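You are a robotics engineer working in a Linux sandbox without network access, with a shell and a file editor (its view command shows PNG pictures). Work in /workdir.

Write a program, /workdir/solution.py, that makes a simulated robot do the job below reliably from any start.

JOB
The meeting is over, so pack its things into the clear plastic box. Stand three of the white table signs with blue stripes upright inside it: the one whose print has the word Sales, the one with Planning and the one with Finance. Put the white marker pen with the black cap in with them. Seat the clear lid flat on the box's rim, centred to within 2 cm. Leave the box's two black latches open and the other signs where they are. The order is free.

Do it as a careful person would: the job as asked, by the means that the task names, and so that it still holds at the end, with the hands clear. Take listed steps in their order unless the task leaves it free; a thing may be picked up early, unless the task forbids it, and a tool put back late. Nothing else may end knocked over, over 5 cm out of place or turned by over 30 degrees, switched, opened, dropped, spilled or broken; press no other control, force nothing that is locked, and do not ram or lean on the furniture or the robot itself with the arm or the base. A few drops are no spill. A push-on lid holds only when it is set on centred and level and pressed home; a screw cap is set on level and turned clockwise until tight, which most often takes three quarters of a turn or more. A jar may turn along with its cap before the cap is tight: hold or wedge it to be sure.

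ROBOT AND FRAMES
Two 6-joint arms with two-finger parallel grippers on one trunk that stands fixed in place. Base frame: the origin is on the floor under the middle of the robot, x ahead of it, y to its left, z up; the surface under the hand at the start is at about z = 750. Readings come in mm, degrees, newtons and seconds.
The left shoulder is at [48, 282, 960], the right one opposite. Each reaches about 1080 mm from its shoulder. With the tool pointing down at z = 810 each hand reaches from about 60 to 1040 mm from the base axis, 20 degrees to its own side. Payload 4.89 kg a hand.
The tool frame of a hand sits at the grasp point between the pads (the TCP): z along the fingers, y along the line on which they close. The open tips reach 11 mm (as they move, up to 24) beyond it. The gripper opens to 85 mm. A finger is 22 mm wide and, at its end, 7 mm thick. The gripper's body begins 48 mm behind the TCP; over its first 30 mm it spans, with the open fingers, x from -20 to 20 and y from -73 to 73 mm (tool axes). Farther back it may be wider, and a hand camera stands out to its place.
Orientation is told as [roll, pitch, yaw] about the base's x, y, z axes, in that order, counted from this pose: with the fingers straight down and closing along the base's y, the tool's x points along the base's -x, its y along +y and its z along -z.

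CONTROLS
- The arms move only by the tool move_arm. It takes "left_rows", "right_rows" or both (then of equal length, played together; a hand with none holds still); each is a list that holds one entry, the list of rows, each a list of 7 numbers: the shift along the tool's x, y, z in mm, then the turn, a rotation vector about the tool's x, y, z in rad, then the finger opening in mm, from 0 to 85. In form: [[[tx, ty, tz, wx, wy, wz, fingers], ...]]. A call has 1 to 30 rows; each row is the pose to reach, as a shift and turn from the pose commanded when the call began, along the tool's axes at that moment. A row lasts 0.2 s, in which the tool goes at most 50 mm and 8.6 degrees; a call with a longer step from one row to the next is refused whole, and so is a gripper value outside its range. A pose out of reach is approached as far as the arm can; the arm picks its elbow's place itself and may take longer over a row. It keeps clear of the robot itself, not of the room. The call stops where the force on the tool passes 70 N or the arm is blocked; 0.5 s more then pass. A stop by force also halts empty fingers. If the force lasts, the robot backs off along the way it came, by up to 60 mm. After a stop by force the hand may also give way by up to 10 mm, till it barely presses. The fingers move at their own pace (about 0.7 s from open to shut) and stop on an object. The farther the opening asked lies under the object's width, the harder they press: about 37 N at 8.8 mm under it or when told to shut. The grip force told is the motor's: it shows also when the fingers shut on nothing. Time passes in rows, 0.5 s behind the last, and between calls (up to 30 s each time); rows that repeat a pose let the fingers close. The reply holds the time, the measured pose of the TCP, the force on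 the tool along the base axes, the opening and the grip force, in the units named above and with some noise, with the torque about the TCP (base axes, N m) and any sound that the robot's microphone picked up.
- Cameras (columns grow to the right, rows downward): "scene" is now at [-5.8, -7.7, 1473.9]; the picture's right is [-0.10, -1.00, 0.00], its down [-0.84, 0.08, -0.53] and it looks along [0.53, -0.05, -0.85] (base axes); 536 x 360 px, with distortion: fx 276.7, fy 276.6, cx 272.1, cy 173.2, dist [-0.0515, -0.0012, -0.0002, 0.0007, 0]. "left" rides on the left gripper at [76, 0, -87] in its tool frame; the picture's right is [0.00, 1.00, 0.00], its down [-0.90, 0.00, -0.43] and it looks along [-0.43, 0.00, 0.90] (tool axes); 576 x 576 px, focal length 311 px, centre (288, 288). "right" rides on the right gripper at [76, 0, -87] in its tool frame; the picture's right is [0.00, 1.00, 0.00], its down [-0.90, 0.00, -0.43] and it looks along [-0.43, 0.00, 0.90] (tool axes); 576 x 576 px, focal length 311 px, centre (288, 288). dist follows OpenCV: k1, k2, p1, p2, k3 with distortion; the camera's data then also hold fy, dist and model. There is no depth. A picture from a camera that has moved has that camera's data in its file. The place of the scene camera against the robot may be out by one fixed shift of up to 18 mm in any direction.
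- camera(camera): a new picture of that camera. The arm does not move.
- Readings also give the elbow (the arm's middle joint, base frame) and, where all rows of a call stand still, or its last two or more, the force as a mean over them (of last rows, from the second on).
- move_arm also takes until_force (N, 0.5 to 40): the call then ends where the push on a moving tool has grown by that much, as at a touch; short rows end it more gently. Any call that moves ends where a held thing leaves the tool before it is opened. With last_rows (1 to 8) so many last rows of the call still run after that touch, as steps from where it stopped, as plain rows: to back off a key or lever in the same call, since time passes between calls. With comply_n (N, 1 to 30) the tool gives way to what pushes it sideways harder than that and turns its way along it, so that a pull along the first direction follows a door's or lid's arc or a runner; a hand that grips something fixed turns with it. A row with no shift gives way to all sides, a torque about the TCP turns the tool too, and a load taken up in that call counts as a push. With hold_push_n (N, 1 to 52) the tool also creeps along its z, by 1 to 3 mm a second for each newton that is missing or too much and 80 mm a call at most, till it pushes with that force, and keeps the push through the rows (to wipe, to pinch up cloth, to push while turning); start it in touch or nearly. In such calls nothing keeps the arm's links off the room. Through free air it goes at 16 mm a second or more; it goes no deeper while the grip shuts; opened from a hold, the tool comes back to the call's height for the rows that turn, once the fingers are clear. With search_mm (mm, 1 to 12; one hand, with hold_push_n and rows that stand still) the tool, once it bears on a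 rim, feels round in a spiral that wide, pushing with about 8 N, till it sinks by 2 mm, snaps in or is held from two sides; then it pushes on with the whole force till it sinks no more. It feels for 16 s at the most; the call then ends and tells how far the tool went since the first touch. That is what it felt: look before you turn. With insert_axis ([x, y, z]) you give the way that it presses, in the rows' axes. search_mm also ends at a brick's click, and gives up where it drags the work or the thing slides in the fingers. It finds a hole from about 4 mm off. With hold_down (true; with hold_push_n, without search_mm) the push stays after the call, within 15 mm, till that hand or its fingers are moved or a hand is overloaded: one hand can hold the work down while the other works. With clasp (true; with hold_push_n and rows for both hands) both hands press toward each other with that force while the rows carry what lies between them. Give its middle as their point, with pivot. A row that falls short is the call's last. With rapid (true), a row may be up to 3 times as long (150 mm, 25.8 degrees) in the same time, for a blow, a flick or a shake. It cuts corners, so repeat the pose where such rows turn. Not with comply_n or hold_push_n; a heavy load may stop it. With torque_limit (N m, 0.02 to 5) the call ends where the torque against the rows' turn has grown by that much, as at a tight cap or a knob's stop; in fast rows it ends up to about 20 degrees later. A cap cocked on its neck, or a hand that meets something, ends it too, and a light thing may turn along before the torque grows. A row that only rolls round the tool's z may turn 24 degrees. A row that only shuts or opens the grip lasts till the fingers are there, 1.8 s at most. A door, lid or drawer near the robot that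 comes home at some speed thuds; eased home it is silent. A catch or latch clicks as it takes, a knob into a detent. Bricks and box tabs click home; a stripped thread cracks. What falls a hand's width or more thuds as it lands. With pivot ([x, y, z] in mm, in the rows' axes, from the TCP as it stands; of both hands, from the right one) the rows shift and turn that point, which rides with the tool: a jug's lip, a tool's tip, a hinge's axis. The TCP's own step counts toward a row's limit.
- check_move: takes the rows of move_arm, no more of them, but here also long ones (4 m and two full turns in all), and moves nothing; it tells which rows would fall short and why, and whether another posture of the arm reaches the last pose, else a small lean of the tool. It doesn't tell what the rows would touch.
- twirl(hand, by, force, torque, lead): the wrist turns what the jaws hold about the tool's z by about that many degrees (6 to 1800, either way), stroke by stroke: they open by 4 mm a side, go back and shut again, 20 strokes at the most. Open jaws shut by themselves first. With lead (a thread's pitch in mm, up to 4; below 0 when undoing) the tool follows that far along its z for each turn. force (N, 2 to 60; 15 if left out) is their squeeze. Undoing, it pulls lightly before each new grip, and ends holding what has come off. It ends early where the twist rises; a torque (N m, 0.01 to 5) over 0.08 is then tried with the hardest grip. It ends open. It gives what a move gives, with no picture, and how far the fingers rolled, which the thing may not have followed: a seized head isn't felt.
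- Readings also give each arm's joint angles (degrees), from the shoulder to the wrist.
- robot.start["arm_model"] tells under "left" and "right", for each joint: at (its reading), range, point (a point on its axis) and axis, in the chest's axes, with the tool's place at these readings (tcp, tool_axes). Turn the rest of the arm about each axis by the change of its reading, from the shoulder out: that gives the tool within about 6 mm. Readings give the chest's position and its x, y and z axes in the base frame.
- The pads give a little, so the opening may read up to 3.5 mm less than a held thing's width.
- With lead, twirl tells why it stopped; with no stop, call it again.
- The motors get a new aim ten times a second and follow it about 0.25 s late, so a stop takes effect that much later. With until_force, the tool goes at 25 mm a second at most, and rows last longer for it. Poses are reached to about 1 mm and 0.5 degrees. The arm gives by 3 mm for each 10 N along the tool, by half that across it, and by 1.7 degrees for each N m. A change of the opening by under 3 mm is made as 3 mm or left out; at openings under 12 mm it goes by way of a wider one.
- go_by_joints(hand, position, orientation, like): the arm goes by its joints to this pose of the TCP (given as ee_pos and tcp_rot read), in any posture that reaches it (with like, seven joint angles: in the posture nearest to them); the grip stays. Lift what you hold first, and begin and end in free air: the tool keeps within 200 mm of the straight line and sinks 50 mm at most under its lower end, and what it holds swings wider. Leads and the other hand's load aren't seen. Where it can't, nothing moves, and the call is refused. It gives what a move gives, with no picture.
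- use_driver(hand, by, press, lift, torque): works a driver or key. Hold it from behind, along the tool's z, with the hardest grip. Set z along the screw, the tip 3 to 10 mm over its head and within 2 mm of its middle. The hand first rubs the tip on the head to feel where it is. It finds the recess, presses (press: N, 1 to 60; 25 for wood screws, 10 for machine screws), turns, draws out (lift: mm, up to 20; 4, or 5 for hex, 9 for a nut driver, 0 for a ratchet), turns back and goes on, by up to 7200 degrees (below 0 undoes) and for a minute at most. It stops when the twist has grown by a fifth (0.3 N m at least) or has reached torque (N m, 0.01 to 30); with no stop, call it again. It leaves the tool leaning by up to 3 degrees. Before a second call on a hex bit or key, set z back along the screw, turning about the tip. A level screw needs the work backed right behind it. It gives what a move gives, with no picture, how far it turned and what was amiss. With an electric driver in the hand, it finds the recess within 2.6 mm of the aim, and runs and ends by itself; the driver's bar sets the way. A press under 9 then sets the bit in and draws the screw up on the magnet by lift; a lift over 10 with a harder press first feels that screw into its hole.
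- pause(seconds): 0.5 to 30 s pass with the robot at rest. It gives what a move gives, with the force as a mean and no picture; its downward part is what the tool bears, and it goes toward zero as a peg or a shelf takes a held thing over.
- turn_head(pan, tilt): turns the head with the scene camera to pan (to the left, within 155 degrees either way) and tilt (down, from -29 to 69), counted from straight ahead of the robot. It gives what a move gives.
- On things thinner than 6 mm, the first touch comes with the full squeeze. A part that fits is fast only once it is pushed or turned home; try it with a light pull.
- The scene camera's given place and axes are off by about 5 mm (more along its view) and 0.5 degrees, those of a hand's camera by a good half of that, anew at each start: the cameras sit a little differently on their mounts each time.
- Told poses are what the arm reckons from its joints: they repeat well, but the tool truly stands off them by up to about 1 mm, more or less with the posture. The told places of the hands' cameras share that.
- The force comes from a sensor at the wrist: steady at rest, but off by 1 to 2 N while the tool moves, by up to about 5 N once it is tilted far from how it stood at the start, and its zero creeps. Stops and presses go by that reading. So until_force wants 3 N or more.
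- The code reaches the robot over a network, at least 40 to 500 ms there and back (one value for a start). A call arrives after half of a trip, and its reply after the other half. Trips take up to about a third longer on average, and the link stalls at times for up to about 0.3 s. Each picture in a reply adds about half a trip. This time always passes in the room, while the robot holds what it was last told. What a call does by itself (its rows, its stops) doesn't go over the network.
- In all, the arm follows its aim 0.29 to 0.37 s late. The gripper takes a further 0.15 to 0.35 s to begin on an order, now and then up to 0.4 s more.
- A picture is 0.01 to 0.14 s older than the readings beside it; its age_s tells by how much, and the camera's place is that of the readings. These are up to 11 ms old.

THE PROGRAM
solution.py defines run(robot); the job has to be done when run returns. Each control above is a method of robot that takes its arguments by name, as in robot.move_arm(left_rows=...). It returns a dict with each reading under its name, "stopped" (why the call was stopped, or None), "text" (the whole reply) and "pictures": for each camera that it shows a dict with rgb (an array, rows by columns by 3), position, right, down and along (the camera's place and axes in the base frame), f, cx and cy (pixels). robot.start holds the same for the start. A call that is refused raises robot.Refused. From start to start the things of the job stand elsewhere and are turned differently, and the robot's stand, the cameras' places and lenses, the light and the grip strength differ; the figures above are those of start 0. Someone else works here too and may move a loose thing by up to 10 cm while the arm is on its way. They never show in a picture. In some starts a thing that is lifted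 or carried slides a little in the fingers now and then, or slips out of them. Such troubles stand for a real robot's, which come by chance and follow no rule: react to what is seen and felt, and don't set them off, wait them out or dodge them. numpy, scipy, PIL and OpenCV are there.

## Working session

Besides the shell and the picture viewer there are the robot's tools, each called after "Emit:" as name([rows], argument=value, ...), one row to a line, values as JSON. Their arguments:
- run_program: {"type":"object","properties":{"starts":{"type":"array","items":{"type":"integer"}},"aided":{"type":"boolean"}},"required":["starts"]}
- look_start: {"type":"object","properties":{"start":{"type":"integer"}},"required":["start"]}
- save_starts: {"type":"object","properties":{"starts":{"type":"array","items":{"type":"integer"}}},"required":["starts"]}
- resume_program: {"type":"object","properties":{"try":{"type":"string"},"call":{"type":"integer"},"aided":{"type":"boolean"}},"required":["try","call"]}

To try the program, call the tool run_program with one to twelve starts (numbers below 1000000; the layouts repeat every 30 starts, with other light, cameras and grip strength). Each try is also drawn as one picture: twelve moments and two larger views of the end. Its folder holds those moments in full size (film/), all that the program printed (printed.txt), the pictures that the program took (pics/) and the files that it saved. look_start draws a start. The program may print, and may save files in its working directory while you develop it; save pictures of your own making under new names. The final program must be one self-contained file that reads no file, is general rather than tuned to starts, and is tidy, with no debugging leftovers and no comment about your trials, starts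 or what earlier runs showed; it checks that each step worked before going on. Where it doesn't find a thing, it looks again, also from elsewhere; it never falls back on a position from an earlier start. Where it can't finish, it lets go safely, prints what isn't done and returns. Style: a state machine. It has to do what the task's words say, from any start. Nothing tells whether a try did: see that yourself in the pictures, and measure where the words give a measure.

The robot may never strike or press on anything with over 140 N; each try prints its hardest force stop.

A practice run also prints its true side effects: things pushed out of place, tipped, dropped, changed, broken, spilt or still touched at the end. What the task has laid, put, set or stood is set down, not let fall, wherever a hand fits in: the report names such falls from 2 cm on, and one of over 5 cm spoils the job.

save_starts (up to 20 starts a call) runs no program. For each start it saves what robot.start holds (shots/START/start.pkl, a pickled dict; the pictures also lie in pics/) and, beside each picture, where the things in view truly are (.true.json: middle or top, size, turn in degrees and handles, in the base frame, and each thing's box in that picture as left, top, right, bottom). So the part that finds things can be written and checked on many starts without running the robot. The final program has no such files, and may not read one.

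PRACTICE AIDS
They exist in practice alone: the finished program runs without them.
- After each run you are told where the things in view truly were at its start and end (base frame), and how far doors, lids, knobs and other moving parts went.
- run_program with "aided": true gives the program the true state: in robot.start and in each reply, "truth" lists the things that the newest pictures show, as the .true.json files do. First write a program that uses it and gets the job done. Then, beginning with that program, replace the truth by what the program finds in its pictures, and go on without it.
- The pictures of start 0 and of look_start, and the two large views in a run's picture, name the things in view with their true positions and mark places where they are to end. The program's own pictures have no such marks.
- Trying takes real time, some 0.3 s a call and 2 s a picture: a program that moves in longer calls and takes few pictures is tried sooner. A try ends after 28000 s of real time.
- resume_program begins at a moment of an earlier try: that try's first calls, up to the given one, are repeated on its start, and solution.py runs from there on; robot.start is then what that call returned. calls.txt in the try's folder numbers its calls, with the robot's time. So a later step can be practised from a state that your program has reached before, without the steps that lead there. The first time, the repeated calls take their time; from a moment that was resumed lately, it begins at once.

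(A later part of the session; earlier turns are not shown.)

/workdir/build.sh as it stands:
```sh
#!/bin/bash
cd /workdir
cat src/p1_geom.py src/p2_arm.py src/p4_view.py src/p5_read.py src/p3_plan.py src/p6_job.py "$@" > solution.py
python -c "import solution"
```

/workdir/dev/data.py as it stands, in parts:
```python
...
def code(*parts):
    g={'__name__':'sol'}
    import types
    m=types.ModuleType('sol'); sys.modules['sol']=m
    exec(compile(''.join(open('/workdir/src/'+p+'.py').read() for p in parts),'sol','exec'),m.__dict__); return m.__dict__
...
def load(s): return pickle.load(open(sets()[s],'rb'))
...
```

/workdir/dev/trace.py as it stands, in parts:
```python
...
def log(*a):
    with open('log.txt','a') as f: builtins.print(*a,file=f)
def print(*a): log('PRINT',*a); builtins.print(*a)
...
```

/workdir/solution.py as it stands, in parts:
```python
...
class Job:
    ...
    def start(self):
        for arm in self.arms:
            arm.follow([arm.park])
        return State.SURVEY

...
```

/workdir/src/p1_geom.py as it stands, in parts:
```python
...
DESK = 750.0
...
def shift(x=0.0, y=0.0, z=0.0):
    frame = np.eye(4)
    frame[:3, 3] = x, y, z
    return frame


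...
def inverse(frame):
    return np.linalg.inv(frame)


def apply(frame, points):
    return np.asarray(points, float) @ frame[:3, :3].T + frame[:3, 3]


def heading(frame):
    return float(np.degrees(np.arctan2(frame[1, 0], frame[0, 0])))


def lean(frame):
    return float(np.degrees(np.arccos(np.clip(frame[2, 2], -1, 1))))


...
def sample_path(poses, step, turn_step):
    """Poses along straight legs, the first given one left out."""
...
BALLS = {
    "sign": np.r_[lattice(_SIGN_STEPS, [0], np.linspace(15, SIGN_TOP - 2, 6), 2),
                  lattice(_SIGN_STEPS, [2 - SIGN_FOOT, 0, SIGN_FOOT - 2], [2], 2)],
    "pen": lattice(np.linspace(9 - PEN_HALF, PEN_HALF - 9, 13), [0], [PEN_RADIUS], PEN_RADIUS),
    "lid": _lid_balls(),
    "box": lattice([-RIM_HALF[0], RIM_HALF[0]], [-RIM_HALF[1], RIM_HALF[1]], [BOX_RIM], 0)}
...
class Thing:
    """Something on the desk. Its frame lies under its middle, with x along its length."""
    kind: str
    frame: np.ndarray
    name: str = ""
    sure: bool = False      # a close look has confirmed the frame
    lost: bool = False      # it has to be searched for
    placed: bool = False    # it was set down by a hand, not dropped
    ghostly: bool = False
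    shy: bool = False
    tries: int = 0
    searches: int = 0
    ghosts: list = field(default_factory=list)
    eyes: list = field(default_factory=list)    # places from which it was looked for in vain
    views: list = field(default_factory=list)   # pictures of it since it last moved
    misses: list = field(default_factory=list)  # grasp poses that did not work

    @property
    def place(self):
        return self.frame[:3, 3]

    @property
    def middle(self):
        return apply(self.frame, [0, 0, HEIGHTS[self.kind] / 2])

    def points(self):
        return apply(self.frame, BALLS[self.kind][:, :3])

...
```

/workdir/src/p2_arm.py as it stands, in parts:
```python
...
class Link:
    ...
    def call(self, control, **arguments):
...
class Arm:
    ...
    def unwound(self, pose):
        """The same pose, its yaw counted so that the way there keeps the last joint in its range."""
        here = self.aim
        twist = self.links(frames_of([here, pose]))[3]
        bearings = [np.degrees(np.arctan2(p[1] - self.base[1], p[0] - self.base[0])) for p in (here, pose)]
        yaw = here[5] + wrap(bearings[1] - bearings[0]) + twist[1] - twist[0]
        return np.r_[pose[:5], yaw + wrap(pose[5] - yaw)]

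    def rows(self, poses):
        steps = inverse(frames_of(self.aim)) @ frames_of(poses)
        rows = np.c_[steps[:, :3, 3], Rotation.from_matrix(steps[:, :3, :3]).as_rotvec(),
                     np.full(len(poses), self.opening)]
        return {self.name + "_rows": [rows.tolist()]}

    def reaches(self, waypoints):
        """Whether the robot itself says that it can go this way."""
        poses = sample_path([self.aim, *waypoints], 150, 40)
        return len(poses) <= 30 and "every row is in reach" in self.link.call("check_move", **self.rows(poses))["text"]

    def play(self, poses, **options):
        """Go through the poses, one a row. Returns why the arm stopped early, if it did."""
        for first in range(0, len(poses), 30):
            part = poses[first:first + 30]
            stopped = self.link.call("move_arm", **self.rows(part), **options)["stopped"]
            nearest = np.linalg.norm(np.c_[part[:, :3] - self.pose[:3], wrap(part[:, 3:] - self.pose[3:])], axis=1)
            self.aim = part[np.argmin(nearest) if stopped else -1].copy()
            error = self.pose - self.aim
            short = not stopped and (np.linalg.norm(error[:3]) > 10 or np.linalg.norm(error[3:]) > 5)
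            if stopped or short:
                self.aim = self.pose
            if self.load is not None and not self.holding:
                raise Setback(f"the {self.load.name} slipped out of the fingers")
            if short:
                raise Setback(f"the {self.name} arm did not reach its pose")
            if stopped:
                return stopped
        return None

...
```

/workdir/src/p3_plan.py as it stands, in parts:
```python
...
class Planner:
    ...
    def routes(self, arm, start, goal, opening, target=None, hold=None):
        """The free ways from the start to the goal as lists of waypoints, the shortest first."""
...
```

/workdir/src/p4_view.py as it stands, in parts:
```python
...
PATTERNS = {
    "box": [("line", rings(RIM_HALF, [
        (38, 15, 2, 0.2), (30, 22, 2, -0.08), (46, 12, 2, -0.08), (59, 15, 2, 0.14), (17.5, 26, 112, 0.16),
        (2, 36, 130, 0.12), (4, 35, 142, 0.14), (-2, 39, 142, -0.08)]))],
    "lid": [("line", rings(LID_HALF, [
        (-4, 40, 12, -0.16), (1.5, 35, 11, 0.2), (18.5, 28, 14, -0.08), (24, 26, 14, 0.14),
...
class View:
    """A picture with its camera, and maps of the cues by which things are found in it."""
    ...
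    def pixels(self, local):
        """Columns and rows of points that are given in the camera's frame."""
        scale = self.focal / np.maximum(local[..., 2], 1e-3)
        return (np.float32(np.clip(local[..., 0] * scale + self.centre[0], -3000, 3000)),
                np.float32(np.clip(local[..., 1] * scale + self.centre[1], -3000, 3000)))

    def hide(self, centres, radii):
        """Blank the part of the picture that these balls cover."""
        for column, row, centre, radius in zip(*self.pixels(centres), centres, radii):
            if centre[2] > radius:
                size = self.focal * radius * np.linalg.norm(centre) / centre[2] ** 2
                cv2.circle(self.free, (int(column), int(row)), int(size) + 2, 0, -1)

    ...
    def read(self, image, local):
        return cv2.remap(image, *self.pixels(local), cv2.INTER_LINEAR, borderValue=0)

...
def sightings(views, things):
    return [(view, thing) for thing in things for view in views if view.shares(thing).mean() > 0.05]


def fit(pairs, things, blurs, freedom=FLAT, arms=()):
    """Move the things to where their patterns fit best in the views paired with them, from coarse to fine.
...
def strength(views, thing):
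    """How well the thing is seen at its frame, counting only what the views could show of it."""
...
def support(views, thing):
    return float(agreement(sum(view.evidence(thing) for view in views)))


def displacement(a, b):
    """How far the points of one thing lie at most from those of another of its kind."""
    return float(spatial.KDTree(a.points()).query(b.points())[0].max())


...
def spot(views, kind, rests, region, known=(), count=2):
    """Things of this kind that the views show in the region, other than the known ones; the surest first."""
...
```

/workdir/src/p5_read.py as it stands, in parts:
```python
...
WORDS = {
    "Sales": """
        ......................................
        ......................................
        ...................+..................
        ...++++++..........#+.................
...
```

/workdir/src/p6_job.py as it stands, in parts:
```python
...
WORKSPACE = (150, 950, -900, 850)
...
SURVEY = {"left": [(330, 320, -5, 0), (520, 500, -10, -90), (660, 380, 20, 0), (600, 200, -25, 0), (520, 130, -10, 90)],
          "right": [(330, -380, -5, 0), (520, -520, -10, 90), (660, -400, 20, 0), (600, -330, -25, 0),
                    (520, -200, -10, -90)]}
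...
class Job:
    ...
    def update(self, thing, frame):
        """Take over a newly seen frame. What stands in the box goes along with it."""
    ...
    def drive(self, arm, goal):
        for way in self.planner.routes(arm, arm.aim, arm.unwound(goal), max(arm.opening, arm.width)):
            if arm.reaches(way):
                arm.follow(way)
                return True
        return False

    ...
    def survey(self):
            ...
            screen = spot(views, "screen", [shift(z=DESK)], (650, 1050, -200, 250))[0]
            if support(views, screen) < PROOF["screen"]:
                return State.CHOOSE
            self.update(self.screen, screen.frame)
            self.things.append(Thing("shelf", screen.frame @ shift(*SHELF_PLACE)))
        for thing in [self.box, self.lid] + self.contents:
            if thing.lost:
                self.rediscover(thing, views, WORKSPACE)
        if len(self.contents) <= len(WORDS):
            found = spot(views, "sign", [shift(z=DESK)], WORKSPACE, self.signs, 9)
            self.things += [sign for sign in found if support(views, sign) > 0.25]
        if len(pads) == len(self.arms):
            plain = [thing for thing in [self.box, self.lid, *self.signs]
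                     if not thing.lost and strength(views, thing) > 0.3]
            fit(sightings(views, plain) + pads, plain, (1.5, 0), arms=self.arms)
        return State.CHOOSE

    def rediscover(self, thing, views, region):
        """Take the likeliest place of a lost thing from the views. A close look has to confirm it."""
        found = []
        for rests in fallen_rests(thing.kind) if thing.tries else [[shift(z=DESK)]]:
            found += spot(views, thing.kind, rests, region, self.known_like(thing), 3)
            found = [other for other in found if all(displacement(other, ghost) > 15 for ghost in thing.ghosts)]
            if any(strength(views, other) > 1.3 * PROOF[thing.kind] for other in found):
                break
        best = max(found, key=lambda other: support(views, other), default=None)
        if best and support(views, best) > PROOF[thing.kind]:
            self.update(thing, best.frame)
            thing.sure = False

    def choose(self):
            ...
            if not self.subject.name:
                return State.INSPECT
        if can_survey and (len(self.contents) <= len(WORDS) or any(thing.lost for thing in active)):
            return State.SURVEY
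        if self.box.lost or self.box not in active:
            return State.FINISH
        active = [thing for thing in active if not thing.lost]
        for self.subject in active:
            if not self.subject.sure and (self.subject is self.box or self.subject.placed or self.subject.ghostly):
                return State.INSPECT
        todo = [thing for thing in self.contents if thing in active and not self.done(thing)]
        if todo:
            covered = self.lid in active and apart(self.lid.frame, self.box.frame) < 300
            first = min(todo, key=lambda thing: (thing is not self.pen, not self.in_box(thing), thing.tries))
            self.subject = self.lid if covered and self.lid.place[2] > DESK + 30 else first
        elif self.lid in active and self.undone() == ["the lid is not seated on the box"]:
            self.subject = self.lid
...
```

```bash
cd /workdir; cat src/p4_view.py; cut -c1-200 src/p5_read.py
```

```text
# ---------------------------------------------------------------- pictures


def blurred(image, sigma):
    return cv2.GaussianBlur(image, (0, 0), sigma) if sigma > 0.3 else image


def ramp(value, low, high):
    return np.clip((value - low) / (high - low), 0, 1)


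def contrast(image, sigma, scale):
    return np.tanh((image - blurred(image, sigma)) / scale)


def marks(xs, ys, zs, weight):
    """A grid of points that share a weight."""
    return lattice(xs, ys, zs, weight / (len(xs) * len(ys) * len(zs)))


def rings(half, profile):
    """Weighted points on rings, each given by its inset from an outline, its corner radius, height and weight."""
    out = []
    for inset, corner, z, weight in profile:
        points = round_rectangle(half[0] - inset, half[1] - inset, corner, 12)[0]
        out.append(np.c_[points, np.tile([z, weight / len(points)], (len(points), 1))])
    return np.concatenate(out)


def pad_edges():
    """Light and dark points beside the edges of both open pads, in the tool frame."""
    pad, edges = np.linspace(-20, 8, 12), []
    for side in (-1, 1):
        for xs, y, zs, weight in (([-10], 42.8, pad, 0.1), (np.linspace(-7, 7, 8), 42.8, [11.9], 0.1),
                                  ([11], 44.4, pad, -0.1), ([11], 49.0, pad[:6], 0.05)):
            edges += [marks(xs, [side * (y - 0.7)], zs, weight), marks(xs, [side * (y + 0.7)], zs, -weight)]
    return np.concatenate(edges)


def sign_pattern():
    stripes, paper, parts = [14, 93, 100], [24, 36, 70, 84], []
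    for side in (-1, 1):
        half, end, beyond = side * np.linspace(5, 95, 13), [side * 94], [side * 103]
        parts += [("violet", np.r_[marks(half, [0], stripes, 0.5), marks(half, [0], [30, 78, 114], -0.5),
                                   marks(end, [0], stripes, 0.15), marks(beyond, [0], stripes, -0.15)]),
                  ("light", np.r_[marks(half, [0], paper, 0.5), marks(half, [0], stripes, -0.5),
                                  marks(end, [0], paper, 0.15), marks(beyond, [0], paper, -0.15)])]
    return parts


def pen_pattern():
    body, cap, axis, parts = np.linspace(-63, 17, 13), np.linspace(26, 62, 7), [PEN_RADIUS], []
    for side in (-1, 1):
        parts += [np.r_[marks(body, [0, side * 6], axis, 0.9), marks(body, [side * 13], axis, -0.9)],
                  np.r_[marks(cap, [side * 2, side * 6], axis, -0.9), marks(cap, [side * 14], axis, 0.9)]]
    across = [-5, 0, 5]
    parts += [np.r_[marks([-63], across, axis, 0.7), marks([-71], across, axis, -0.7)],
              np.r_[marks([17], across, axis, 0.5), marks([25], across, axis, -0.5)]]
    return [("white", part) for part in parts]


def screen_pattern():
    along = np.linspace(-360, 360, 40)
    edges = [marks(along, [0], [SCREEN_LOW + 4, SCREEN_TOP - 4], 1),
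             marks(along, [0], [SCREEN_LOW - 4, SCREEN_TOP + 4], -1)]
    for z in np.linspace(SCREEN_LOW + 10, SCREEN_TOP - 20, 12):
        end = 404 - (z - SCREEN_LOW) / 6
        edges += [marks([4 - end, end - 4], [0], [z], 0.05), marks([-4 - end, end + 4], [0], [z], -0.05)]
    return [("pink", np.concatenate(edges))]


# A pattern is a list of parts. Each part names a cue and the points (x, y, z, weight) at which
# that cue is expected to be high (weight above zero) or low.
PATTERNS = {
    "box": [("line", rings(RIM_HALF, [
        (38, 15, 2, 0.2), (30, 22, 2, -0.08), (46, 12, 2, -0.08), (59, 15, 2, 0.14), (17.5, 26, 112, 0.16),
        (2, 36, 130, 0.12), (4, 35, 142, 0.14), (-2, 39, 142, -0.08)]))],
    "lid": [("line", rings(LID_HALF, [
        (-4, 40, 12, -0.16), (1.5, 35, 11, 0.2), (18.5, 28, 14, -0.08), (24, 26, 14, 0.14),
        (29, 24, 3.5, 0.18), (35, 20, 4, -0.08), (51, 14, 4.5, 0.16)]))],
    "sign": sign_pattern(), "pen": pen_pattern(), "screen": screen_pattern(), "hand": [("grey", pad_edges())]}


class View:
    """A picture with its camera, and maps of the cues by which things are found in it."""

    def __init__(self, picture, arm, with_hand=False):
        self.arm = arm
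        self.told = camera_frame(picture)
        self.focal = picture["f"]
        self.centre = np.array([picture["cx"], picture["cy"]]) - 0.5
        red, green, blue = cv2.split(np.log(blurred(np.float32(picture["rgb"]), 0.6) + 10))
        self.grey = (red + green + blue) / 3
        magenta = red - 2 * green + blue
        self.cues = {
            "grey": 3 * self.grey,
            "line": contrast(blurred(blue - 0.5 * red, 0.6), 3, 0.025),
            "violet": contrast(blurred(magenta, 0.8), 8, 0.2),
            "light": contrast(self.grey, 8, 0.3),
            "white": contrast(self.grey + blue - red, 14, 0.5),
            "pink": ramp(blurred(magenta, 1.5), 0.0, 0.07) * ramp(red - blue, 0.05, 0.2)}
        self.free = np.ones_like(self.grey)
        self.maps = {}
        if not with_hand:
            hand = np.r_[hand_balls(arm.width, arm.mount[:3, 3])[:-2], finger_balls(arm.width)]
            self.hide(apply(inverse(arm.mount @ arm.lens_error), hand[:, :3]), hand[:, 3] + 2)

    @property
    def frame(self):
        return self.told @ self.arm.lens_error

    @property
    def eye(self):
        return self.frame[:3, 3]

    def pixels(self, local):
        """Columns and rows of points that are given in the camera's frame."""
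        scale = self.focal / np.maximum(local[..., 2], 1e-3)
        return (np.float32(np.clip(local[..., 0] * scale + self.centre[0], -3000, 3000)),
                np.float32(np.clip(local[..., 1] * scale + self.centre[1], -3000, 3000)))

    def hide(self, centres, radii):
        """Blank the part of the picture that these balls cover."""
        for column, row, centre, radius in zip(*self.pixels(centres), centres, radii):
            if centre[2] > radius:
                size = self.focal * radius * np.linalg.norm(centre) / centre[2] ** 2
                cv2.circle(self.free, (int(column), int(row)), int(size) + 2, 0, -1)

    def map(self, cue, sigma):
        """The cue smoothed by so many pixels, zero where the picture is blanked."""
        key = cue, min(round(2 * sigma) / 2, 8)
        if key not in self.maps:
            self.maps[key] = blurred(self.cues[cue] * self.free, key[1])
        return self.maps[key]

    def read(self, image, local):
        return cv2.remap(image, *self.pixels(local), cv2.INTER_LINEAR, borderValue=0)

    def scale(self, point):
        """Pixels to the millimetre at this point."""
        return self.focal / max(np.linalg.norm(point - self.eye), 100)

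    def match(self, kind, local_frames, sigma):
        """How well each part of the kind's pattern fits at each of these frames, given in the camera's frame."""
        turns, places = local_frames[:, :3, :3].transpose(0, 2, 1), local_frames[:, None, :3, 3]
        return np.array([self.read(self.map(cue, sigma), points[:, :3] @ turns + places) @ points[:, 3]
                         for cue, points in PATTERNS[kind]])

    def evidence(self, thing):
        return self.match(thing.kind, (inverse(self.frame) @ thing.frame)[None], 0)[:, 0]

    def shares(self, thing):
        """How much of each part of the thing's pattern lies in the picture."""
        frame = inverse(self.frame) @ thing.frame
        return np.array([np.average(self.read(self.free, apply(frame, points[:, :3])[None])[0],
                                    weights=np.abs(points[:, 3])) for _, points in PATTERNS[thing.kind]])

    def legibility(self, sign):
        return legibility(self.eye, sign) * self.focal


def legibility(eye, sign):
    """The angle in radians under which a millimetre up the sign's face is seen."""
    eye = apply(inverse(sign.frame), eye) - [0, 0, SIGN_TOP / 2]
    return abs(eye[1]) / (eye @ eye)


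# ---------------------------------------------------------------- finding things

FLAT, FREE = (0, 1, 5), (0, 1, 2, 3, 4, 5)
LENS_TURN = 0.12
YAW_STEP = {"box": 2, "lid": 2, "sign": 4, "pen": 8, "screen": 1}
PROOF = {"box": 0.42, "lid": 0.38, "sign": 0.33, "pen": 0.3, "screen": 0.8}


def nudges(steps, degrees):
    """Frames for small steps: three shifts in mm, three turns in units of so many degrees."""
    frames = np.tile(np.eye(4), (len(steps), 1, 1))
    frames[:, :3, :3] = Rotation.from_rotvec(steps[:, 3:] * degrees, degrees=True).as_matrix()
    frames[:, :3, 3] = steps[:, :3]
    return frames


def sightings(views, things):
    return [(view, thing) for thing in things for view in views if view.shares(thing).mean() > 0.05]


def fit(pairs, things, blurs, freedom=FLAT, arms=()):
    """Move the things to where their patterns fit best in the views paired with them, from coarse to fine.

    For the arms that are given, the error of the camera's place is fitted along with them.
    """
    probes = np.r_[np.zeros((1, 6)), 0.25 * np.eye(6), -0.25 * np.eye(6)]
    movers = [*things, *arms]
    mask = np.array([np.isin(range(6), freedom)] * len(things) + [np.ones(6)] * len(arms))
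    spring = np.array([np.zeros(6)] * len(things) + [[0.001, 0.001, 0.0003, 0.004, 0.004, 0.004]] * len(arms))

    def placed(mover, step):
        if mover in arms:
            return nudges(step + probes, LENS_TURN)
        centre = shift(*mover.middle)
        return centre @ nudges(step + probes, 50 / EXTENTS[mover.kind]) @ inverse(centre) @ mover.frame

    def cost(flat, blur):
        steps = flat.reshape(-1, 6)
        frames = {mover: placed(mover, step) for mover, step in zip(movers, steps)}
        total, slope = np.sum(spring * steps ** 2), 2 * spring * steps
        for view, thing in pairs:
            cameras = inverse(view.told @ frames.get(view.arm, view.arm.lens_error[None]))
            own = frames.get(thing, thing.frame[None])
            scores = view.match(thing.kind, np.r_[cameras[0] @ own, cameras[1:] @ own[0]],
                                blur * view.scale(thing.middle)).mean(0)
            total -= scores[0]
            changes = scores[1:].reshape(-1, 2, 6)
            for mover, (more, less) in zip([m for m in (thing, view.arm) if m in frames], changes):
                slope[movers.index(mover)] -= 2 * (more - less)
        return 30 * total, 30 * (slope * mask).ravel()

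    flat = np.array([np.zeros(6)] * len(things) + [arm.lens_steps for arm in arms]).ravel()
    for blur in blurs:
        flat = optimize.minimize(cost, flat, (blur,), "L-BFGS-B", jac=True,
                                 options={"maxiter": 30, "maxfun": 45, "ftol": 1e-5}).x
    for mover, step in zip(movers, flat.reshape(-1, 6)):
        if mover in arms:
            mover.lens_steps, mover.lens_error = step, placed(mover, step)[0]
        else:
            mover.frame = placed(mover, step)[0]


def calibrate(arm, pictures):
    """Find the error of the camera's place from the open pads, which stand out in the mean of its pictures."""
    view = View(dict(pictures[0], rgb=np.mean([picture["rgb"] for picture in pictures], 0)), arm, with_hand=True)
    hand = Thing("hand", view.told @ inverse(arm.mount))
    steps = np.array([(x, y, z, 0, 0, 0) for x in np.arange(-7, 7.1) for y in np.arange(-7, 7.1)
                      for z in np.arange(-14, 14.1, 2)])
    arm.lens_steps = steps[np.argmax(view.match("hand", inverse(arm.mount @ nudges(steps, LENS_TURN)), 2)[0])]
    fit([(view, hand)], [], (0.5, 0.2), arms=[arm])
    return view, hand


def agreement(parts):
    """One score for the parts of a pattern, in which the weakest counts most."""
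    return 0.3 * np.mean(parts, 0) + 0.7 * np.min(parts, 0)


def sweep(views, kind, rest, region, count, cell=4.0):
    """The best places in the region (x from, x to, y from, y to) for a thing that rests in this attitude."""
    parts = [(cue, apply(rest, points[:, :3]), points[:, 3]) for cue, points in PATTERNS[kind]]
    rim = int(max(np.hypot(*places[:, :2].T).max() for _, places, _ in parts) / cell) + 2
    xs, ys = (np.arange(low - rim * cell, high + rim * cell, cell) for low, high in (region[:2], region[2:]))
    grid = np.stack(np.meshgrid(xs, ys, 0.0, indexing="ij"), -1)[:, :, 0].astype(np.float32)
    shape = [fft.next_fast_len(len(steps), True) for steps in (xs, ys)]

    @functools.cache
    def layer(cue, z):
        """The spectrum of the cue as the views show it on a level plane."""
        image = 0
        for view in views:
            local = (grid + np.float32([0, 0, z] - view.eye)) @ np.float32(view.frame[:3, :3])
            image = image + view.read(view.map(cue, 0.45 * cell * view.focal / max(view.eye[2] - z, 100)), local)
        return fft.rfft2(image, shape)

    def correlate(cue, places, weights):
        levels, total = np.round(places[:, 2] / 6), 0
        for level in np.unique(levels):
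            chosen, kernel = levels == level, np.zeros(shape, np.float32)
            np.add.at(kernel, tuple(-np.round(places[chosen, :2].T / cell).astype(int)), weights[chosen])
            total = total + layer(cue, round(places[chosen, 2].mean())) * fft.rfft2(kernel)
        return fft.irfft2(total, shape)[rim:len(xs) - rim, rim:len(ys) - rim]

    yaws = range(0, 360 if kind == "pen" or lean(rest) > 1 else 180, YAW_STEP[kind])
    best, best_yaw = -np.inf, 0
    for yaw in range(80, 101) if kind == "screen" else yaws:
        score = agreement([correlate(cue, apply(turn("z", yaw), places), weights) for cue, places, weights in parts])
        best, best_yaw = np.maximum(best, score), np.where(score > best, yaw, best_yaw)
    peaks = np.argwhere(best == ndimage.maximum_filter(best, int(36 / cell)))
    peaks = peaks[np.argsort(-best[tuple(peaks.T)])[:count]]
    return [Thing(kind, standing(xs[i + rim], ys[j + rim], best_yaw[i, j], 0) @ rest) for i, j in peaks]


def strength(views, thing):
    """How well the thing is seen at its frame, counting only what the views could show of it."""
    shares = sum(view.shares(thing) * (min(1.0, view.legibility(thing) / 0.3) if thing.kind == "sign" else 1)
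                 for view in views)
    shown = shares > 0.3
    if shown.mean() < 0.5:
        return 0.0
    return float(agreement(sum(view.evidence(thing) for view in views)[shown] / shares[shown]))


def support(views, thing):
    return float(agreement(sum(view.evidence(thing) for view in views)))


def displacement(a, b):
    """How far the points of one thing lie at most from those of another of its kind."""
    return float(spatial.KDTree(a.points()).query(b.points())[0].max())


def settle(views, thing):
    """Fit the thing as it rests. If it fits clearly better tilted or raised, take that instead."""
    pairs = sightings(views, [thing])
    fit(pairs, [thing], (2.5, 0.8))
    if thing.kind in ("sign", "lid"):
        free = Thing(thing.kind, thing.frame)
        fit([(view, free) for view, _ in pairs], [free], (4, 1.5, 0.5), FREE)
        if (displacement(free, thing) > 5 and support(views, free) > 1.08 * support(views, thing)
                and free.points()[:, 2].min() > DESK - 8):
            thing.frame = free.frame


def spot(views, kind, rests, region, known=(), count=2):
    """Things of this kind that the views show in the region, other than the known ones; the surest first."""
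    def fresh(thing, others):
        return all(other.distance(thing.middle[None])[0] > 14 for other in others if other.kind == kind)

    found = []
    for rest in rests:
        for thing in [t for t in sweep(views, kind, rest, region, count + 2 * len(known)) if fresh(t, known)][:count]:
            settle(views, thing)
            found.append(thing)
    kept = []
    for thing in sorted(found, key=lambda thing: -support(views, thing)):
        if fresh(thing, [*known, *kept]):
            kept.append(thing)
    return kept


def attitude(frame):
    """The frame without its level place and its heading."""
    return turn("z", -heading(frame)) @ shift(*-frame[:2, 3]) @ frame


def around(thing, radius):
    x, y = thing.place[:2]
    return x - radius, x + radius, y - radius, y + radius


def fallen_rests(kind):
    """Attitudes in which a thing may come to rest after a fall, the commonest first."""
    desk, rim = shift(z=DESK), shift(z=DESK + BOX_RIM)
    if kind == "sign":
        return [[desk, desk @ tipped(SIGN_LYING)],
                [desk @ tipped(35), desk @ tipped(68), rim, rim @ tipped(90),
                 shift(z=DESK + 60) @ turn("y", 35), shift(z=DESK + 60) @ turn("y", 35) @ tipped(90),
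                 shift(z=DESK + 60) @ turn("y", -35) @ tipped(90)]]
    if kind == "lid":
        return [[desk, rim], [shift(z=DESK + 80) @ turn(axis, slope) for axis, slope in (("x", 32), ("y", 24))]
                + [rim @ turn(axis, 12) for axis in "xy"]]
    return [[desk]]


# ---------------------------------------------------------------- reading the signs

WORD_PROOF = 0.84
# The three words in the signs' typeface, one character to the millimetre.
WORDS = {
    "Sales": """
        ......................................
        ......................................
        ...................+..................
        ...++++++..........#+.................
        ..+##++++.........+##.................
        ..###..++...++++..+##..++++...+++++...
        ..+##......+#++#+..##.+##+#+..##+++...
        ...++++++...+++##..##.##++##++##+++...
        ....++++#+.+++###..##.###+##+.##+++...
        .......+##+##+###..##.##+++#..+++##+..
        ..+++..+#####++##.+##.##+.+#..+..+#+..
        ..+++++##++##++##.+#+.+#++++..++.+#+..
        ...++++++..++++++..+...++++...++.++...
        ......................................
        ......................................""",
    "Planning": """
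        ...........................................................
        ...........................................................
        ............+..........................+...................
        ...#+++++..+#.........................++...................
        ..+##..+#+.##.........................++...................
        ..+#+...##.##...++++..++++++..++++++..++..++++++..+++++#...
        ..+#+..+#+.##..++.+#..+#+.+#+.##+.+#..+#..##+.##..##..##+..
        ..+##.+##..+#..+++##+.+#+.+#+.##..+#+.+#..##..##..##..+#+..
        ..+##+++...##..+++##+.+#...#+.##..+#+.+#..##..+#++#+..+#+..
        ..+#+......##++##+##+.+#...#+.##..+#+.+#..##..+#+.##..##+..
        ..+#+......##++#+++#+.##...#+.##..+#+.+#..##..+#..+#+.##+..
        ..++.......++..++++++.++...++.++...+..++..++...+..+#+.##...
        ..................................................+#+.##...
        ...................................................+++++...
        ...........................................................""",
    "Finance": """
        ........................................................
        ........................................................
        ........................................................
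        ...++++++..++...........................................
        ...##++++..++...........................................
        ..+##......+#...+++++....+++....+++++....++++....+++....
        ...##......+#..+##++#+..+++++..+##++#+..+#++++..##++#...
        ...##+.....##..###.+##.....##..##+.+##..##..++.+#+.+#+..
        ...##++++..##..##+..##.....##+.##+..##.+#+.....###++#+..
        ...##+..+..##..##...##..#++##+.##...##.+#+.....###.+++..
        ...##......##..##+..##+##+.##+.##...##.+##.....##+..+...
        ...##......##..+#...##+##+.##+.##...##..+#.+++.+#+.++...
        ...++......++..++...++.+++.+++.++...++...++++...+++++...
        ........................................................
        ........................................................"""}


def word_scores(view, sign):
    """For each word, how well all of its letters are met somewhere on the sign's line of print."""
    face = sign.frame @ turn("z", 180 if apply(inverse(sign.frame), view.eye)[1] > 0 else 0)
    band = np.stack(np.meshgrid(np.arange(-97, 97, 0.5), 0.0, np.arange(64, 41, -0.5), indexing="ij"), -1)[:, 0]
    ink = -view.read(view.grey, apply(inverse(view.frame) @ face, band)).T
    scores = {}
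    for word, art in WORDS.items():
        letters = np.float32([[".+#".index(mark) for mark in row] for row in art.split()])
        letters = blurred(cv2.resize(letters, None, fx=2, fy=2), 1.0)
        places = ink.shape[1] - letters.shape[1] + 1
        cuts = np.linspace(0, letters.shape[1], letters.shape[1] // 26 + 1).astype(int)
        pieces = [cv2.matchTemplate(ink[:, a:b + places - 1], letters[:, a:b], cv2.TM_CCOEFF_NORMED)
                  for a, b in zip(cuts[:-1], cuts[1:])]
        scores[word] = float(agreement([ndimage.maximum_filter(piece, 3) for piece in pieces]).max())
    return scores
```

```bash
cd /workdir; ls runs/017_start0; sed -n 56,70p runs/017_start0/calls.txt | cut -c1-250; cat dev/data.py; ls shots | head -40 | tr '\n' ' '; python - <<'E'
import json,glob,collections
for s in range(30):
    c={}
    for f in glob.glob(f'shots/{s}/**/*.true.json',recursive=True):
        d=json.load(open(f))
        d=d if isinstance(d,list) else d.get('things',d)
        for t in d:
            if 'sign' in t['name']: c[tuple(round(v/20) for v in t['centre'][:2])]=t
    print(s,len(c),end='; ')
E
```

```text
calls.txt
film
film.png
lens.pkl
log.txt
pics
printed.txt
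solution.py
56 101.8 s camera
57 103.3 s check_move
58 106.4 s move_arm
59 106.7 s camera
60 107.8 s check_move
61 109.7 s move_arm
62 110.0 s camera
63 111.7 s check_move
64 117.0 s move_arm
65 117.3 s camera
66 118.5 s check_move
67 118.8 s check_move
68 119.0 s check_move
69 119.3 s check_move
70 119.6 s check_move
import sys,glob,pickle,time,re,numpy as np,cv2
sys.path.insert(0,'/workdir')
def code(*parts):
    g={'__name__':'sol'}
    import types
    m=types.ModuleType('sol'); sys.modules['sol']=m
    exec(compile(''.join(open('/workdir/src/'+p+'.py').read() for p in parts),'sol','exec'),m.__dict__); return m.__dict__
def sets():
    out={}
    for f in glob.glob('/workdir/runs/*/data.pkl'):
        out[int(re.search(r'start(\d+)',f).group(1))]=f
    return dict(sorted(out.items()))
def load(s): return pickle.load(open(sets()[s],'rb'))
class FA:
    def __init__(s,name,mount): s.name=name; s.mount=mount; s.lens_error=np.eye(4); s.width=85.; s.lens_steps=np.zeros(6)
def views_of(d):
    A={k:FA(k,m) for k,m in d['mounts'].items()}; out=[]
    for k,a in A.items():
        P=[v for v in d['views'] if v['cam']==k and v['tag']=='survey']
        a.mount=np.mean([inverse(v['tool'])@camera_frame(v) for v in P],0); a.pair=calibrate(a,P)
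    for v in d['views']:
        if v['cam']=='scene': continue
        A[v['cam']].width=v['width']; V=View(v,A[v['cam']]); V.tag=v['tag']; V.rgb=v['rgb']; out.append(V)
    return out,list(A.values())
def err(F,T,period=180):
    e=(inverse(T)@F)[:3,3]; return '(%+.1f %+.1f %+.1f°)'%(e[0],e[1],wrap(heading(F)-heading(T),period))
def truth_of(d):
    t=dict(d['truth']); dx,dy=d['d']; t['screen']=standing(889+dx,72+dy,90); t['sign3']=standing(700+dx,700+dy,-76)
    return t
np.set_printoptions(precision=2,suppress=True,linewidth=200)
0 1 10 11 12 13 14 15 16 17 18 19 2 20 21 22 23 24 25 26 27 28 29 3 4 5 6 7 8 9 0 3; 1 3; 2 3; 3 3; 4 3; 5 3; 6 3; 7 3; 8 3; 9 3; 10 3; 11 3; 12 3; 13 3; 14 3; 15 3; 16 3; 17 3; 18 3; 19 3; 20 3; 21 3; 22 3; 23 3; 24 3; 25 3; 26 3; 27 3; 28 3; 29 3; 
```

```bash
cd /workdir; ls runs/017_start0/pics | head -50; cat runs/017_start0/pics/*065*.json 2>/dev/null | head -40; ls runs/017_start0/pics | wc -l
```

```text
000_left.json
000_left.png
000_right.json
000_right.png
000_scene.json
000_scene.png
006_left.json
006_left.png
010_left.json
010_left.png
013_left.json
013_left.png
017_left.json
017_left.png
021_left.json
021_left.png
027_right.json
027_right.png
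031_right.json
031_right.png
034_right.json
034_right.png
038_right.json
038_right.png
042_right.json
042_right.png
049_left.json
049_left.png
055_right.json
055_right.png
059_right.json
059_right.png
063_right.json
063_right.png
067_right.json
067_right.png
070_right.json
070_right.png
074_right.json
074_right.png
078_right.json
078_right.png
082_right.json
082_right.png
494_right.json
494_right.png
500_left.json
500_left.png
503_left.json
503_left.png
118
```

View /workdir/runs/017_start0/film.png

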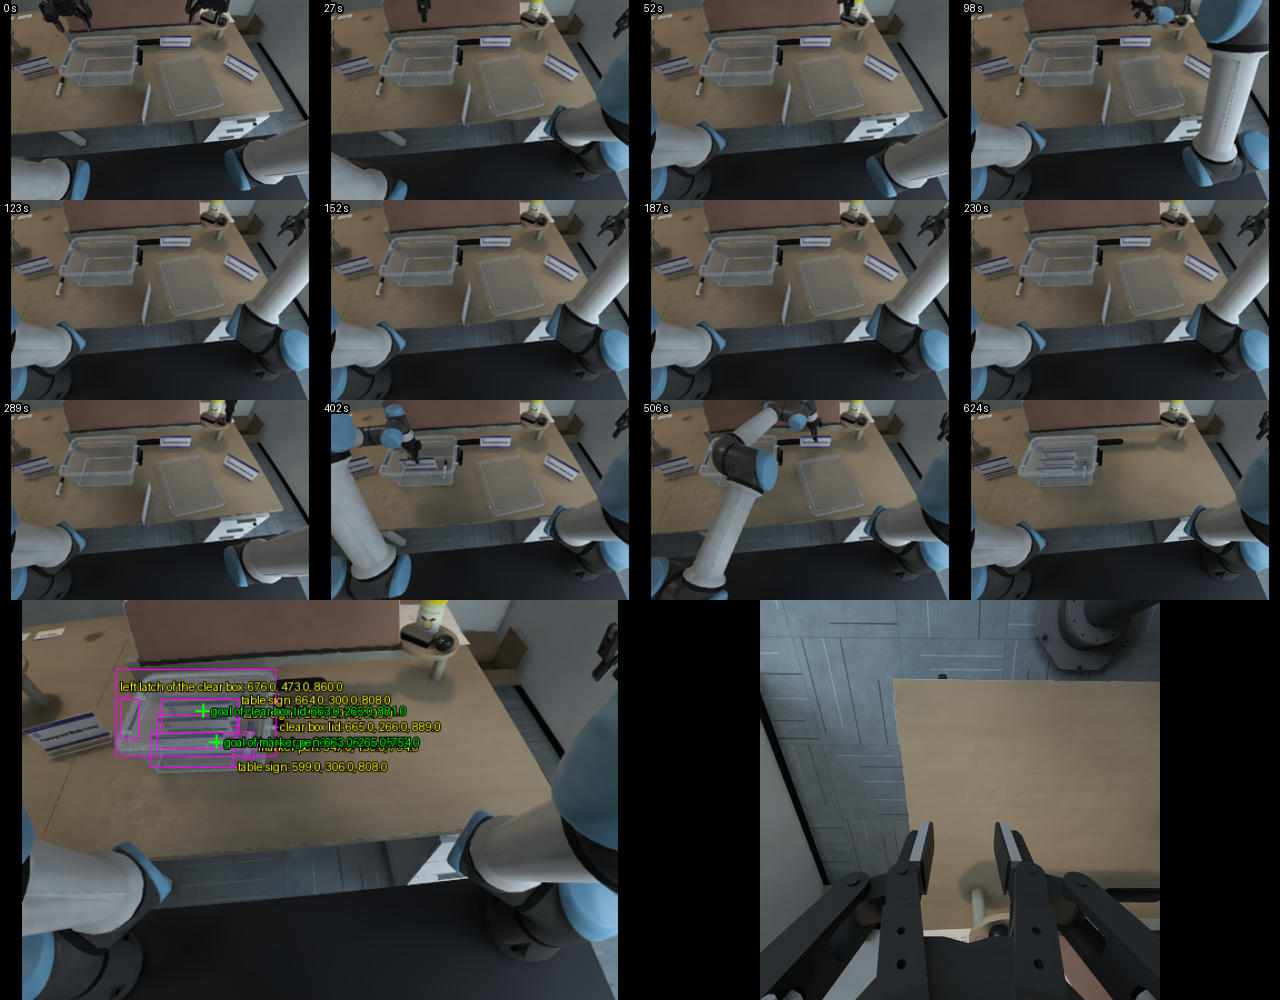

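```bash
cd /workdir; cat > /tmp/dbg.py <<'E'
import numpy as np
def run(robot):
    s=robot.start
    for k in s:
        if k.startswith('right') or 'joint' in k: print(k,s[k])
    print(s.get('arm_model',{}).get('right'))
E
cp /tmp/dbg.py solution.py; python - <<'E'
import pickle,glob
d=pickle.load(open('shots/0/start.pkl','rb'))
for k in ('left','right'): print(k,d['arm_model'][k]['range'],d['arm_model'][k]['at'])
E
```

```text
left [[-170.0, 170.0], [-95.0, 112.0], [0.0, 0.0], [2.0, 164.0], [-66.0, 273.0], [-170.0, 170.0], [-175.0, 175.0]] [4.8, -4.93, 0.0, 93.28, 88.35, 89.94, 4.76]
right [[-170.0, 170.0], [-95.0, 112.0], [0.0, 0.0], [2.0, 164.0], [-66.0, 273.0], [-170.0, 170.0], [-175.0, 175.0]] [8.92, -0.9, 0.0, 91.42, 90.53, 90.0, 8.92]
```

Emit:
resume_program(try="017_start0", call=64)

```text
start 0: the program ran to its end; ended at 117 s after 0 calls; force stops 0; side effects: none; picture: runs/018_start0/film.png
truly, at the start (base frame, mm): table sign middle [823.0, -175.0, 804.0], turned 85.0 degrees; storage box top [665.0, 264.0, 754.0], turned -93.0 degrees; table sign middle [562.0, -517.0, 804.0], turned 40.0 degrees; table sign middle [386.0, 32.0, 804.0], turned 167.0 degrees; marker pen middle [558.0, 530.0, 759.0], turned -90.0 degrees; clear box lid middle [530.0, -210.0, 758.0], turned 8.0 degrees; rim of the clear storage box top [665.0, 264.0, 881.0], turned -93.0 degrees; clear storage box middle [665.0, 264.0, 822.0], turned -93.0 degrees; right latch of the clear box middle [653.0, 56.0, 860.0], turned to 158.0 degrees (shut 0.0, open 158.0); left latch of the clear box middle [677.0, 472.0, 860.0], turned to 158.0 degrees (shut 0.0, open 158.0)
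truly, at the end (base frame, mm): table sign middle [823.0, -175.0, 804.0], turned 85.0 degrees; storage box top [665.0, 264.0, 754.0], turned -93.0 degrees; table sign middle [562.0, -517.0, 804.0], turned 40.0 degrees; table sign middle [386.0, 32.0, 804.0], turned 167.0 degrees; marker pen middle [558.0, 530.0, 759.0], turned -90.0 degrees; clear box lid middle [530.0, -210.0, 758.0], turned 8.0 degrees; rim of the clear storage box top [665.0, 264.0, 881.0], turned -93.0 degrees; earbud case lid middle [845.0, -462.0, 937.0], turned to -0.0 degrees (shut 0.0, open 100.0); earbud case middle [845.0, -462.0, 916.0], turned -70.0 degrees; left latch of the clear box middle [677.0, 472.0, 860.0], turned to 158.0 degrees (shut 0.0, open 158.0); power bank middle [896.0, -391.0, 917.0], turned -133.0 degrees; black marker pen cap middle [611.0, 530.0, 760.0], turned -90.0 degrees
truly, parts that move: right latch of the clear box turns from 0 (shut) to 158 (open) degrees: 158 at the start, 158 to 158 on the way, 158 at the end; left latch of the clear box turns from 0 (shut) to 158 (open) degrees: 158 at the start, 158 to 158 on the way, 158 at the end; earbud case lid turns from 0 (shut) to 100 (open) degrees: -0 at the start, -0 to -0 on the way, -0 at the end; canister flap turns from 0 (shut) to 130 (open) degrees: -0 at the start, -0 to -0 on the way, -0 at the end; right cable flap turns from 0 (shut) to 100 (open) degrees: -0 at the start, -0 to -0 on the way, -0 at the end; drawer key turns from 0 (shut) to 90 (open) degrees: 90 at the start, 90 to 90 on the way, 90 at the end
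left_joint angles [-43.9, -20.5, 0.0, 105.5, 85.1, 89.9, -43.8]
right_ee_pos [583.2, -699.4, 978.6]
right_tcp_rot [-27.4, -19.3, 176.5]
right_ft_force [0.0, -2.1, 1.3]
right_torque [0.17, -0.03, -0.09]
right_gripper_width 85.2
right_gripper_force 0.1
right_joint angles [-44.8, 32.3, 0.0, 70.2, 70.5, 81.3, 140.9]
right_elbow [225.8, -574.9, 1319.0]
right joints allow a turn about the tool's z of [30.0, -310.0]
{'at': [8.92, -0.9, 0.0, 91.42, 90.53, 90.0, 8.92], 'range': [[-170.0, 170.0], [-95.0, 112.0], [0.0, 0.0], [2.0, 164.0], [-66.0, 273.0], [-170.0, 170.0], [-175.0, 175.0]], 'point': [[60.0, -420.0, 0.0], [38.6, -283.7, 0.0], [38.6, -283.7, 0.0], [52.3, -414.1, 424.9], [439.6, -353.3, 421.4], [419.9, -227.9, 421.4], [518.7, -212.4, 321.4]], 'axis': [[0.0, 0.0, 1.0], [-0.1551, 0.9879, 0.0], [0.0, 0.0, 0.0], [-0.1551, 0.9879, 0.0], [0.1551, -0.9879, 0.0], [-0.9879, -0.1551, -0.0002], [0.0002, 0.0, -1.0]], 'slides': [False, False, False, False, False, False, False], 'tcp': [518.7, -212.4, 179.4], 'tool_axes': [[-1.0, 0.0001, -0.0002], [0.0001, 1.0, 0.0], [0.0002, 0.0, -1.0]]}
```

```bash
cd /workdir; python - <<'E'
import re
def sub(f,a,b,n=1):
    s=open(f).read(); assert s.count(a)>=1,(f,a); s=s.replace(a,b) if n==0 else s.replace(a,b,n); open(f,'w').write(s)
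A='src/p2_arm.py'
sub(A,'''        """Whether the robot itself says that it can go this way."""
        poses = sample_path([self.aim, *waypoints], 150, 40)
        return len(poses) <= 30 and "every row is in reach" in self.link.call("check_move", **self.rows(poses))["text"]
''','''        """Whether the robot itself says that it can go this way, as far as one call can describe it."""
        poses = sample_path([self.aim, *waypoints], 150, 40)[:30]
        poses = poses[np.logical_and.accumulate(np.abs(poses[:, 5] - self.aim[5]) < 150)]
        return "every row is in reach" in self.link.call("check_move", **self.rows(poses))["text"]
''')
sub(A,'''        for first in range(0, len(poses), 30):
            part = poses[first:first + 30]
''','''        rows_per_call = 30 if np.ptp(poses[:, 5]) < 140 else 20
        for first in range(0, len(poses), rows_per_call):
            part = poses[first:first + rows_per_call]
''')
G='src/p1_geom.py'
sub(G,'''    sure: bool = False      # a close look has confirmed the frame
    lost: bool = False      # it has to be searched for
    placed: bool = False    # it was set down by a hand, not dropped
    ghostly: bool = False
    shy: bool = False
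    tries: int = 0
    searches: int = 0
    ghosts: list = field(default_factory=list)
    eyes: list = field(default_factory=list)    # places from which it was looked for in vain
    views: list = field(default_factory=list)   # pictures of it since it last moved
    misses: list = field(default_factory=list)  # grasp poses that did not work
''','''    sure: bool = False       # a close look has confirmed the frame
    lost: bool = False       # it has to be searched for
    placed: bool = False     # it was set down by a hand, not dropped
    guessed: bool = False    # its frame comes from a search and needs a close look at once
    rechecked: bool = False  # an approach was already broken off to look at it again
    tries: int = 0
    searches: int = 0
    mistakes: list = field(default_factory=list)  # where it was supposed to be, but was not
    eyes: list = field(default_factory=list)      # places from which it was looked for in vain
    views: list = field(default_factory=list)     # pictures of it since it last moved
    misses: list = field(default_factory=list)    # grasp poses that did not work
''')
J='src/p6_job.py'
s=open(J).read()
s=s.replace('.ghostly','.guessed').replace('.shy','.rechecked').replace('displacement(other, ghost) > 15 for ghost in thing.ghosts','displacement(other, wrong) > 15 for wrong in thing.mistakes').replace('.ghosts','.mistakes')
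open(J,'w').write(s)
sub(J,'''        for way in self.planner.routes(arm, arm.aim, arm.unwound(goal), max(arm.opening, arm.width)):
            if arm.reaches(way):''','''        ways = self.planner.routes(arm, arm.aim, arm.unwound(goal), max(arm.opening, arm.width))
        for way in itertools.islice(ways, 3):
            if arm.reaches(way):''')
sub(J,'''        if len(self.contents) <= len(WORDS):
            found = spot(views, "sign", [shift(z=DESK)], WORKSPACE, self.signs, 9)
            self.things += [sign for sign in found if support(views, sign) > 0.25]
        if len(pads) == len(self.arms):
            plain = [thing for thing in [self.box, self.lid, *self.signs]
                     if not thing.lost and strength(views, thing) > 0.3]
            fit(sightings(views, plain) + pads, plain, (1.5, 0), arms=self.arms)
''','''        if len(self.contents) <= len(WORDS):
            found = spot(views, "sign", [shift(z=DESK)], WORKSPACE, self.signs, 9)
            self.things += [sign for sign in found if unexplained(views, sign, self.signs + found) > 0.25]
        if len(pads) == len(self.arms):
            plain = [thing for thing in [self.box, self.lid, *self.signs]
                     if not thing.lost and strength(views, thing) > 0.3]
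            fit(sightings(views, plain) + pads, plain, (1.5, 0), arms=self.arms)
''')
E
grep -n "def support" -A3 src/p4_view.py
```

```text
292:def support(views, thing):
293-    return float(agreement(sum(view.evidence(thing) for view in views)))
294-
295-
```

```bash
cd /workdir; cat > dev/ed.py <<'E'
def sub(f,a,b):
    f='/workdir/src/'+f+'.py'; s=open(f).read(); assert s.count(a)==1,(f,s.count(a),a); open(f,'w').write(s.replace(a,b))
E
python - <<'E'
import sys; sys.path.insert(0,'dev')
from ed import sub
sub('p1_geom','import enum\n','import copy\nimport enum\n')
sub('p4_view','''    def map(self, cue, sigma):''','''    def without(self, thing):
        """A copy of the view in which the thing is blanked."""
        view = copy.copy(self)
        view.free, view.maps = self.free.copy(), {}
        view.hide(apply(inverse(self.frame), thing.points()), BALLS[thing.kind][:, 3] + 10)
        return view

    def map(self, cue, sigma):''')
sub('p4_view','''def attitude(frame):''','''def distinct(views, found, known, least):
    """Those of the found things whose support does not come from the pixels of known or surer ones."""
    kept = []
    for thing in [*known, *found]:
        if thing in known or support(views, thing) > least:
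            views = [view.without(thing) for view in views]
            kept.append(thing)
    return kept[len(known):]


def attitude(frame):''')
sub('p6_job','''            found = spot(views, "sign", [shift(z=DESK)], WORKSPACE, self.signs, 9)
            self.things += [sign for sign in found if unexplained(views, sign, self.signs + found) > 0.25]
''','''            known = [sign for sign in self.signs if not sign.lost]
            self.things += distinct(views, spot(views, "sign", [shift(z=DESK)], WORKSPACE, known, 9), known, 0.25)
''')
E
cat > dev/pics.py <<'E'
import sys,glob,json,pickle,re,os,numpy as np,cv2
sys.path.insert(0,'/workdir/dev')
from data import code
G=code('p1_geom','p2_arm','p4_view','p5_read','p3_plan','p6_job'); globals().update({k:v for k,v in G.items() if not k.startswith('__')})
class FA:
    def __init__(s,name,mount,steps,error): s.name=name; s.mount=mount; s.lens_error=error; s.width=85.; s.lens_steps=steps
def folder(r): return sorted(glob.glob('/workdir/runs/%s*'%r))[-1]
def arms_of(r): return {k:FA(k,*v) for k,v in pickle.load(open(folder(r)+'/lens.pkl','rb')).items()}
def files(r): return [f for f in sorted(glob.glob(folder(r)+'/pics/*.png')) if not os.path.basename(f).startswith('000')]
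def pic(f):
    j=json.load(open(f[:-3]+'json')); j['rgb']=cv2.imread(f)[...,::-1].copy(); return j
def view(f,arms,width=85):
    a=arms['left' if 'left' in os.path.basename(f) else 'right']; a.width=width; p=pic(f); v=View(p,a); v.rgb=p['rgb']; v.file=os.path.basename(f); return v
def fr(F): return '(%.0f %.0f %.0f h%.0f l%.1f)'%(*F[:3,3],heading(F),lean(F))
def draw(v,things,out=None,scale=1):
    im=cv2.resize(v.rgb[...,::-1],None,fx=scale,fy=scale).copy()
    for t in things:
        for cue,p in PATTERNS[t.kind]:
            p=p[p[:,3]>0]
            c,r=v.pixels(apply(inverse(v.frame)@t.frame,p[:,:3]))
            for x,y in zip(c,r): cv2.circle(im,(int((x+.5)*scale),int((y+.5)*scale)),1,(0,255,0),-1)
    if out: cv2.imwrite(out,im)
    return im
np.set_printoptions(precision=2,suppress=True,linewidth=200)
E
cat runs/017_start0/pics/006_left.json | head -c 600; cat > /tmp/t1.py <<'E'
from pics import *
A=arms_of('017'); V=[view(f,A) for f in files('017')[:10]]
F=spot(V,'sign',[shift(z=DESK)],WORKSPACE,[],9)
for t in F: print(fr(t.frame),'%.2f %.2f'%(support(V,t),strength(V,t)))
print([fr(t.frame) for t in distinct(V,F,[],0.25)])
E
PYTHONPATH=dev python /tmp/t1.py
```

```text
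{"position": [245.9, 319.9, 1269.6], "right": [-0.0008, 1.0, 0.0019], "down": [0.8642, -0.0003, 0.5032], "along": [0.5032, 0.0019, -0.8642], "f": 311.2, "cx": 288.0, "cy": 288.0, "age_s": 0.044}Traceback (most recent call last):
  File "/tmp/t1.py", line 1, in <module>
    from pics import *
  File "/workdir/dev/pics.py", line 1, in <module>
    import sys,glob,json,pickle,re,os,numpy as np,cv2
ModuleNotFoundError: No module named 'cv2'
```

```bash
cd /workdir; echo $PYTHONPATH; cat > py <<'E'
#!/bin/bash
PYTHONPATH=/workdir/dev:$PYTHONPATH exec python "$@"
E
chmod +x py; ./py /tmp/t1.py
```

```text
(385 31 750 h168 l0.3) 2.93 0.68
(822 -176 750 h85 l0.0) 2.88 0.77
(561 -517 750 h40 l0.0) 1.65 0.61
(699 699 750 h104 l0.0) 1.41 0.74
(369 -77 756 h168 l0.7) 0.39 0.09
(539 -582 783 h53 l20.4) 0.35 0.11
(903 -143 772 h90 l1.6) 0.29 0.09
['(385 31 750 h168 l0.3)', '(822 -176 750 h85 l0.0)', '(561 -517 750 h40 l0.0)', '(699 699 750 h104 l0.0)']
```

```bash
cd /workdir; ./build.sh dev/trace.py; cat > dev/summ.py <<'E'
import sys,glob,re
for d in sorted(glob.glob('/workdir/runs/%s*'%sys.argv[1]),key=lambda d:int(d.split('start')[1])):
    try: L=open(d+'/log.txt').read().splitlines()
    except FileNotFoundError: print(d,'no log'); continue
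    c=lambda w:sum(w in l for l in L)
    print(d.split('/')[-1],L[-1].split(' cpu')[0],'surveys',c(' SURVEY'),'search',c(' SEARCH'),'plans',c(' PLAN'),'NO',c(' NO str'),'CHECK',c('CHECK'),'|',' | '.join(l[6:70] for l in L if l.startswith('PRINT')),'CRASH'*c('Traceback'))
E
```

```text
(no output)
```

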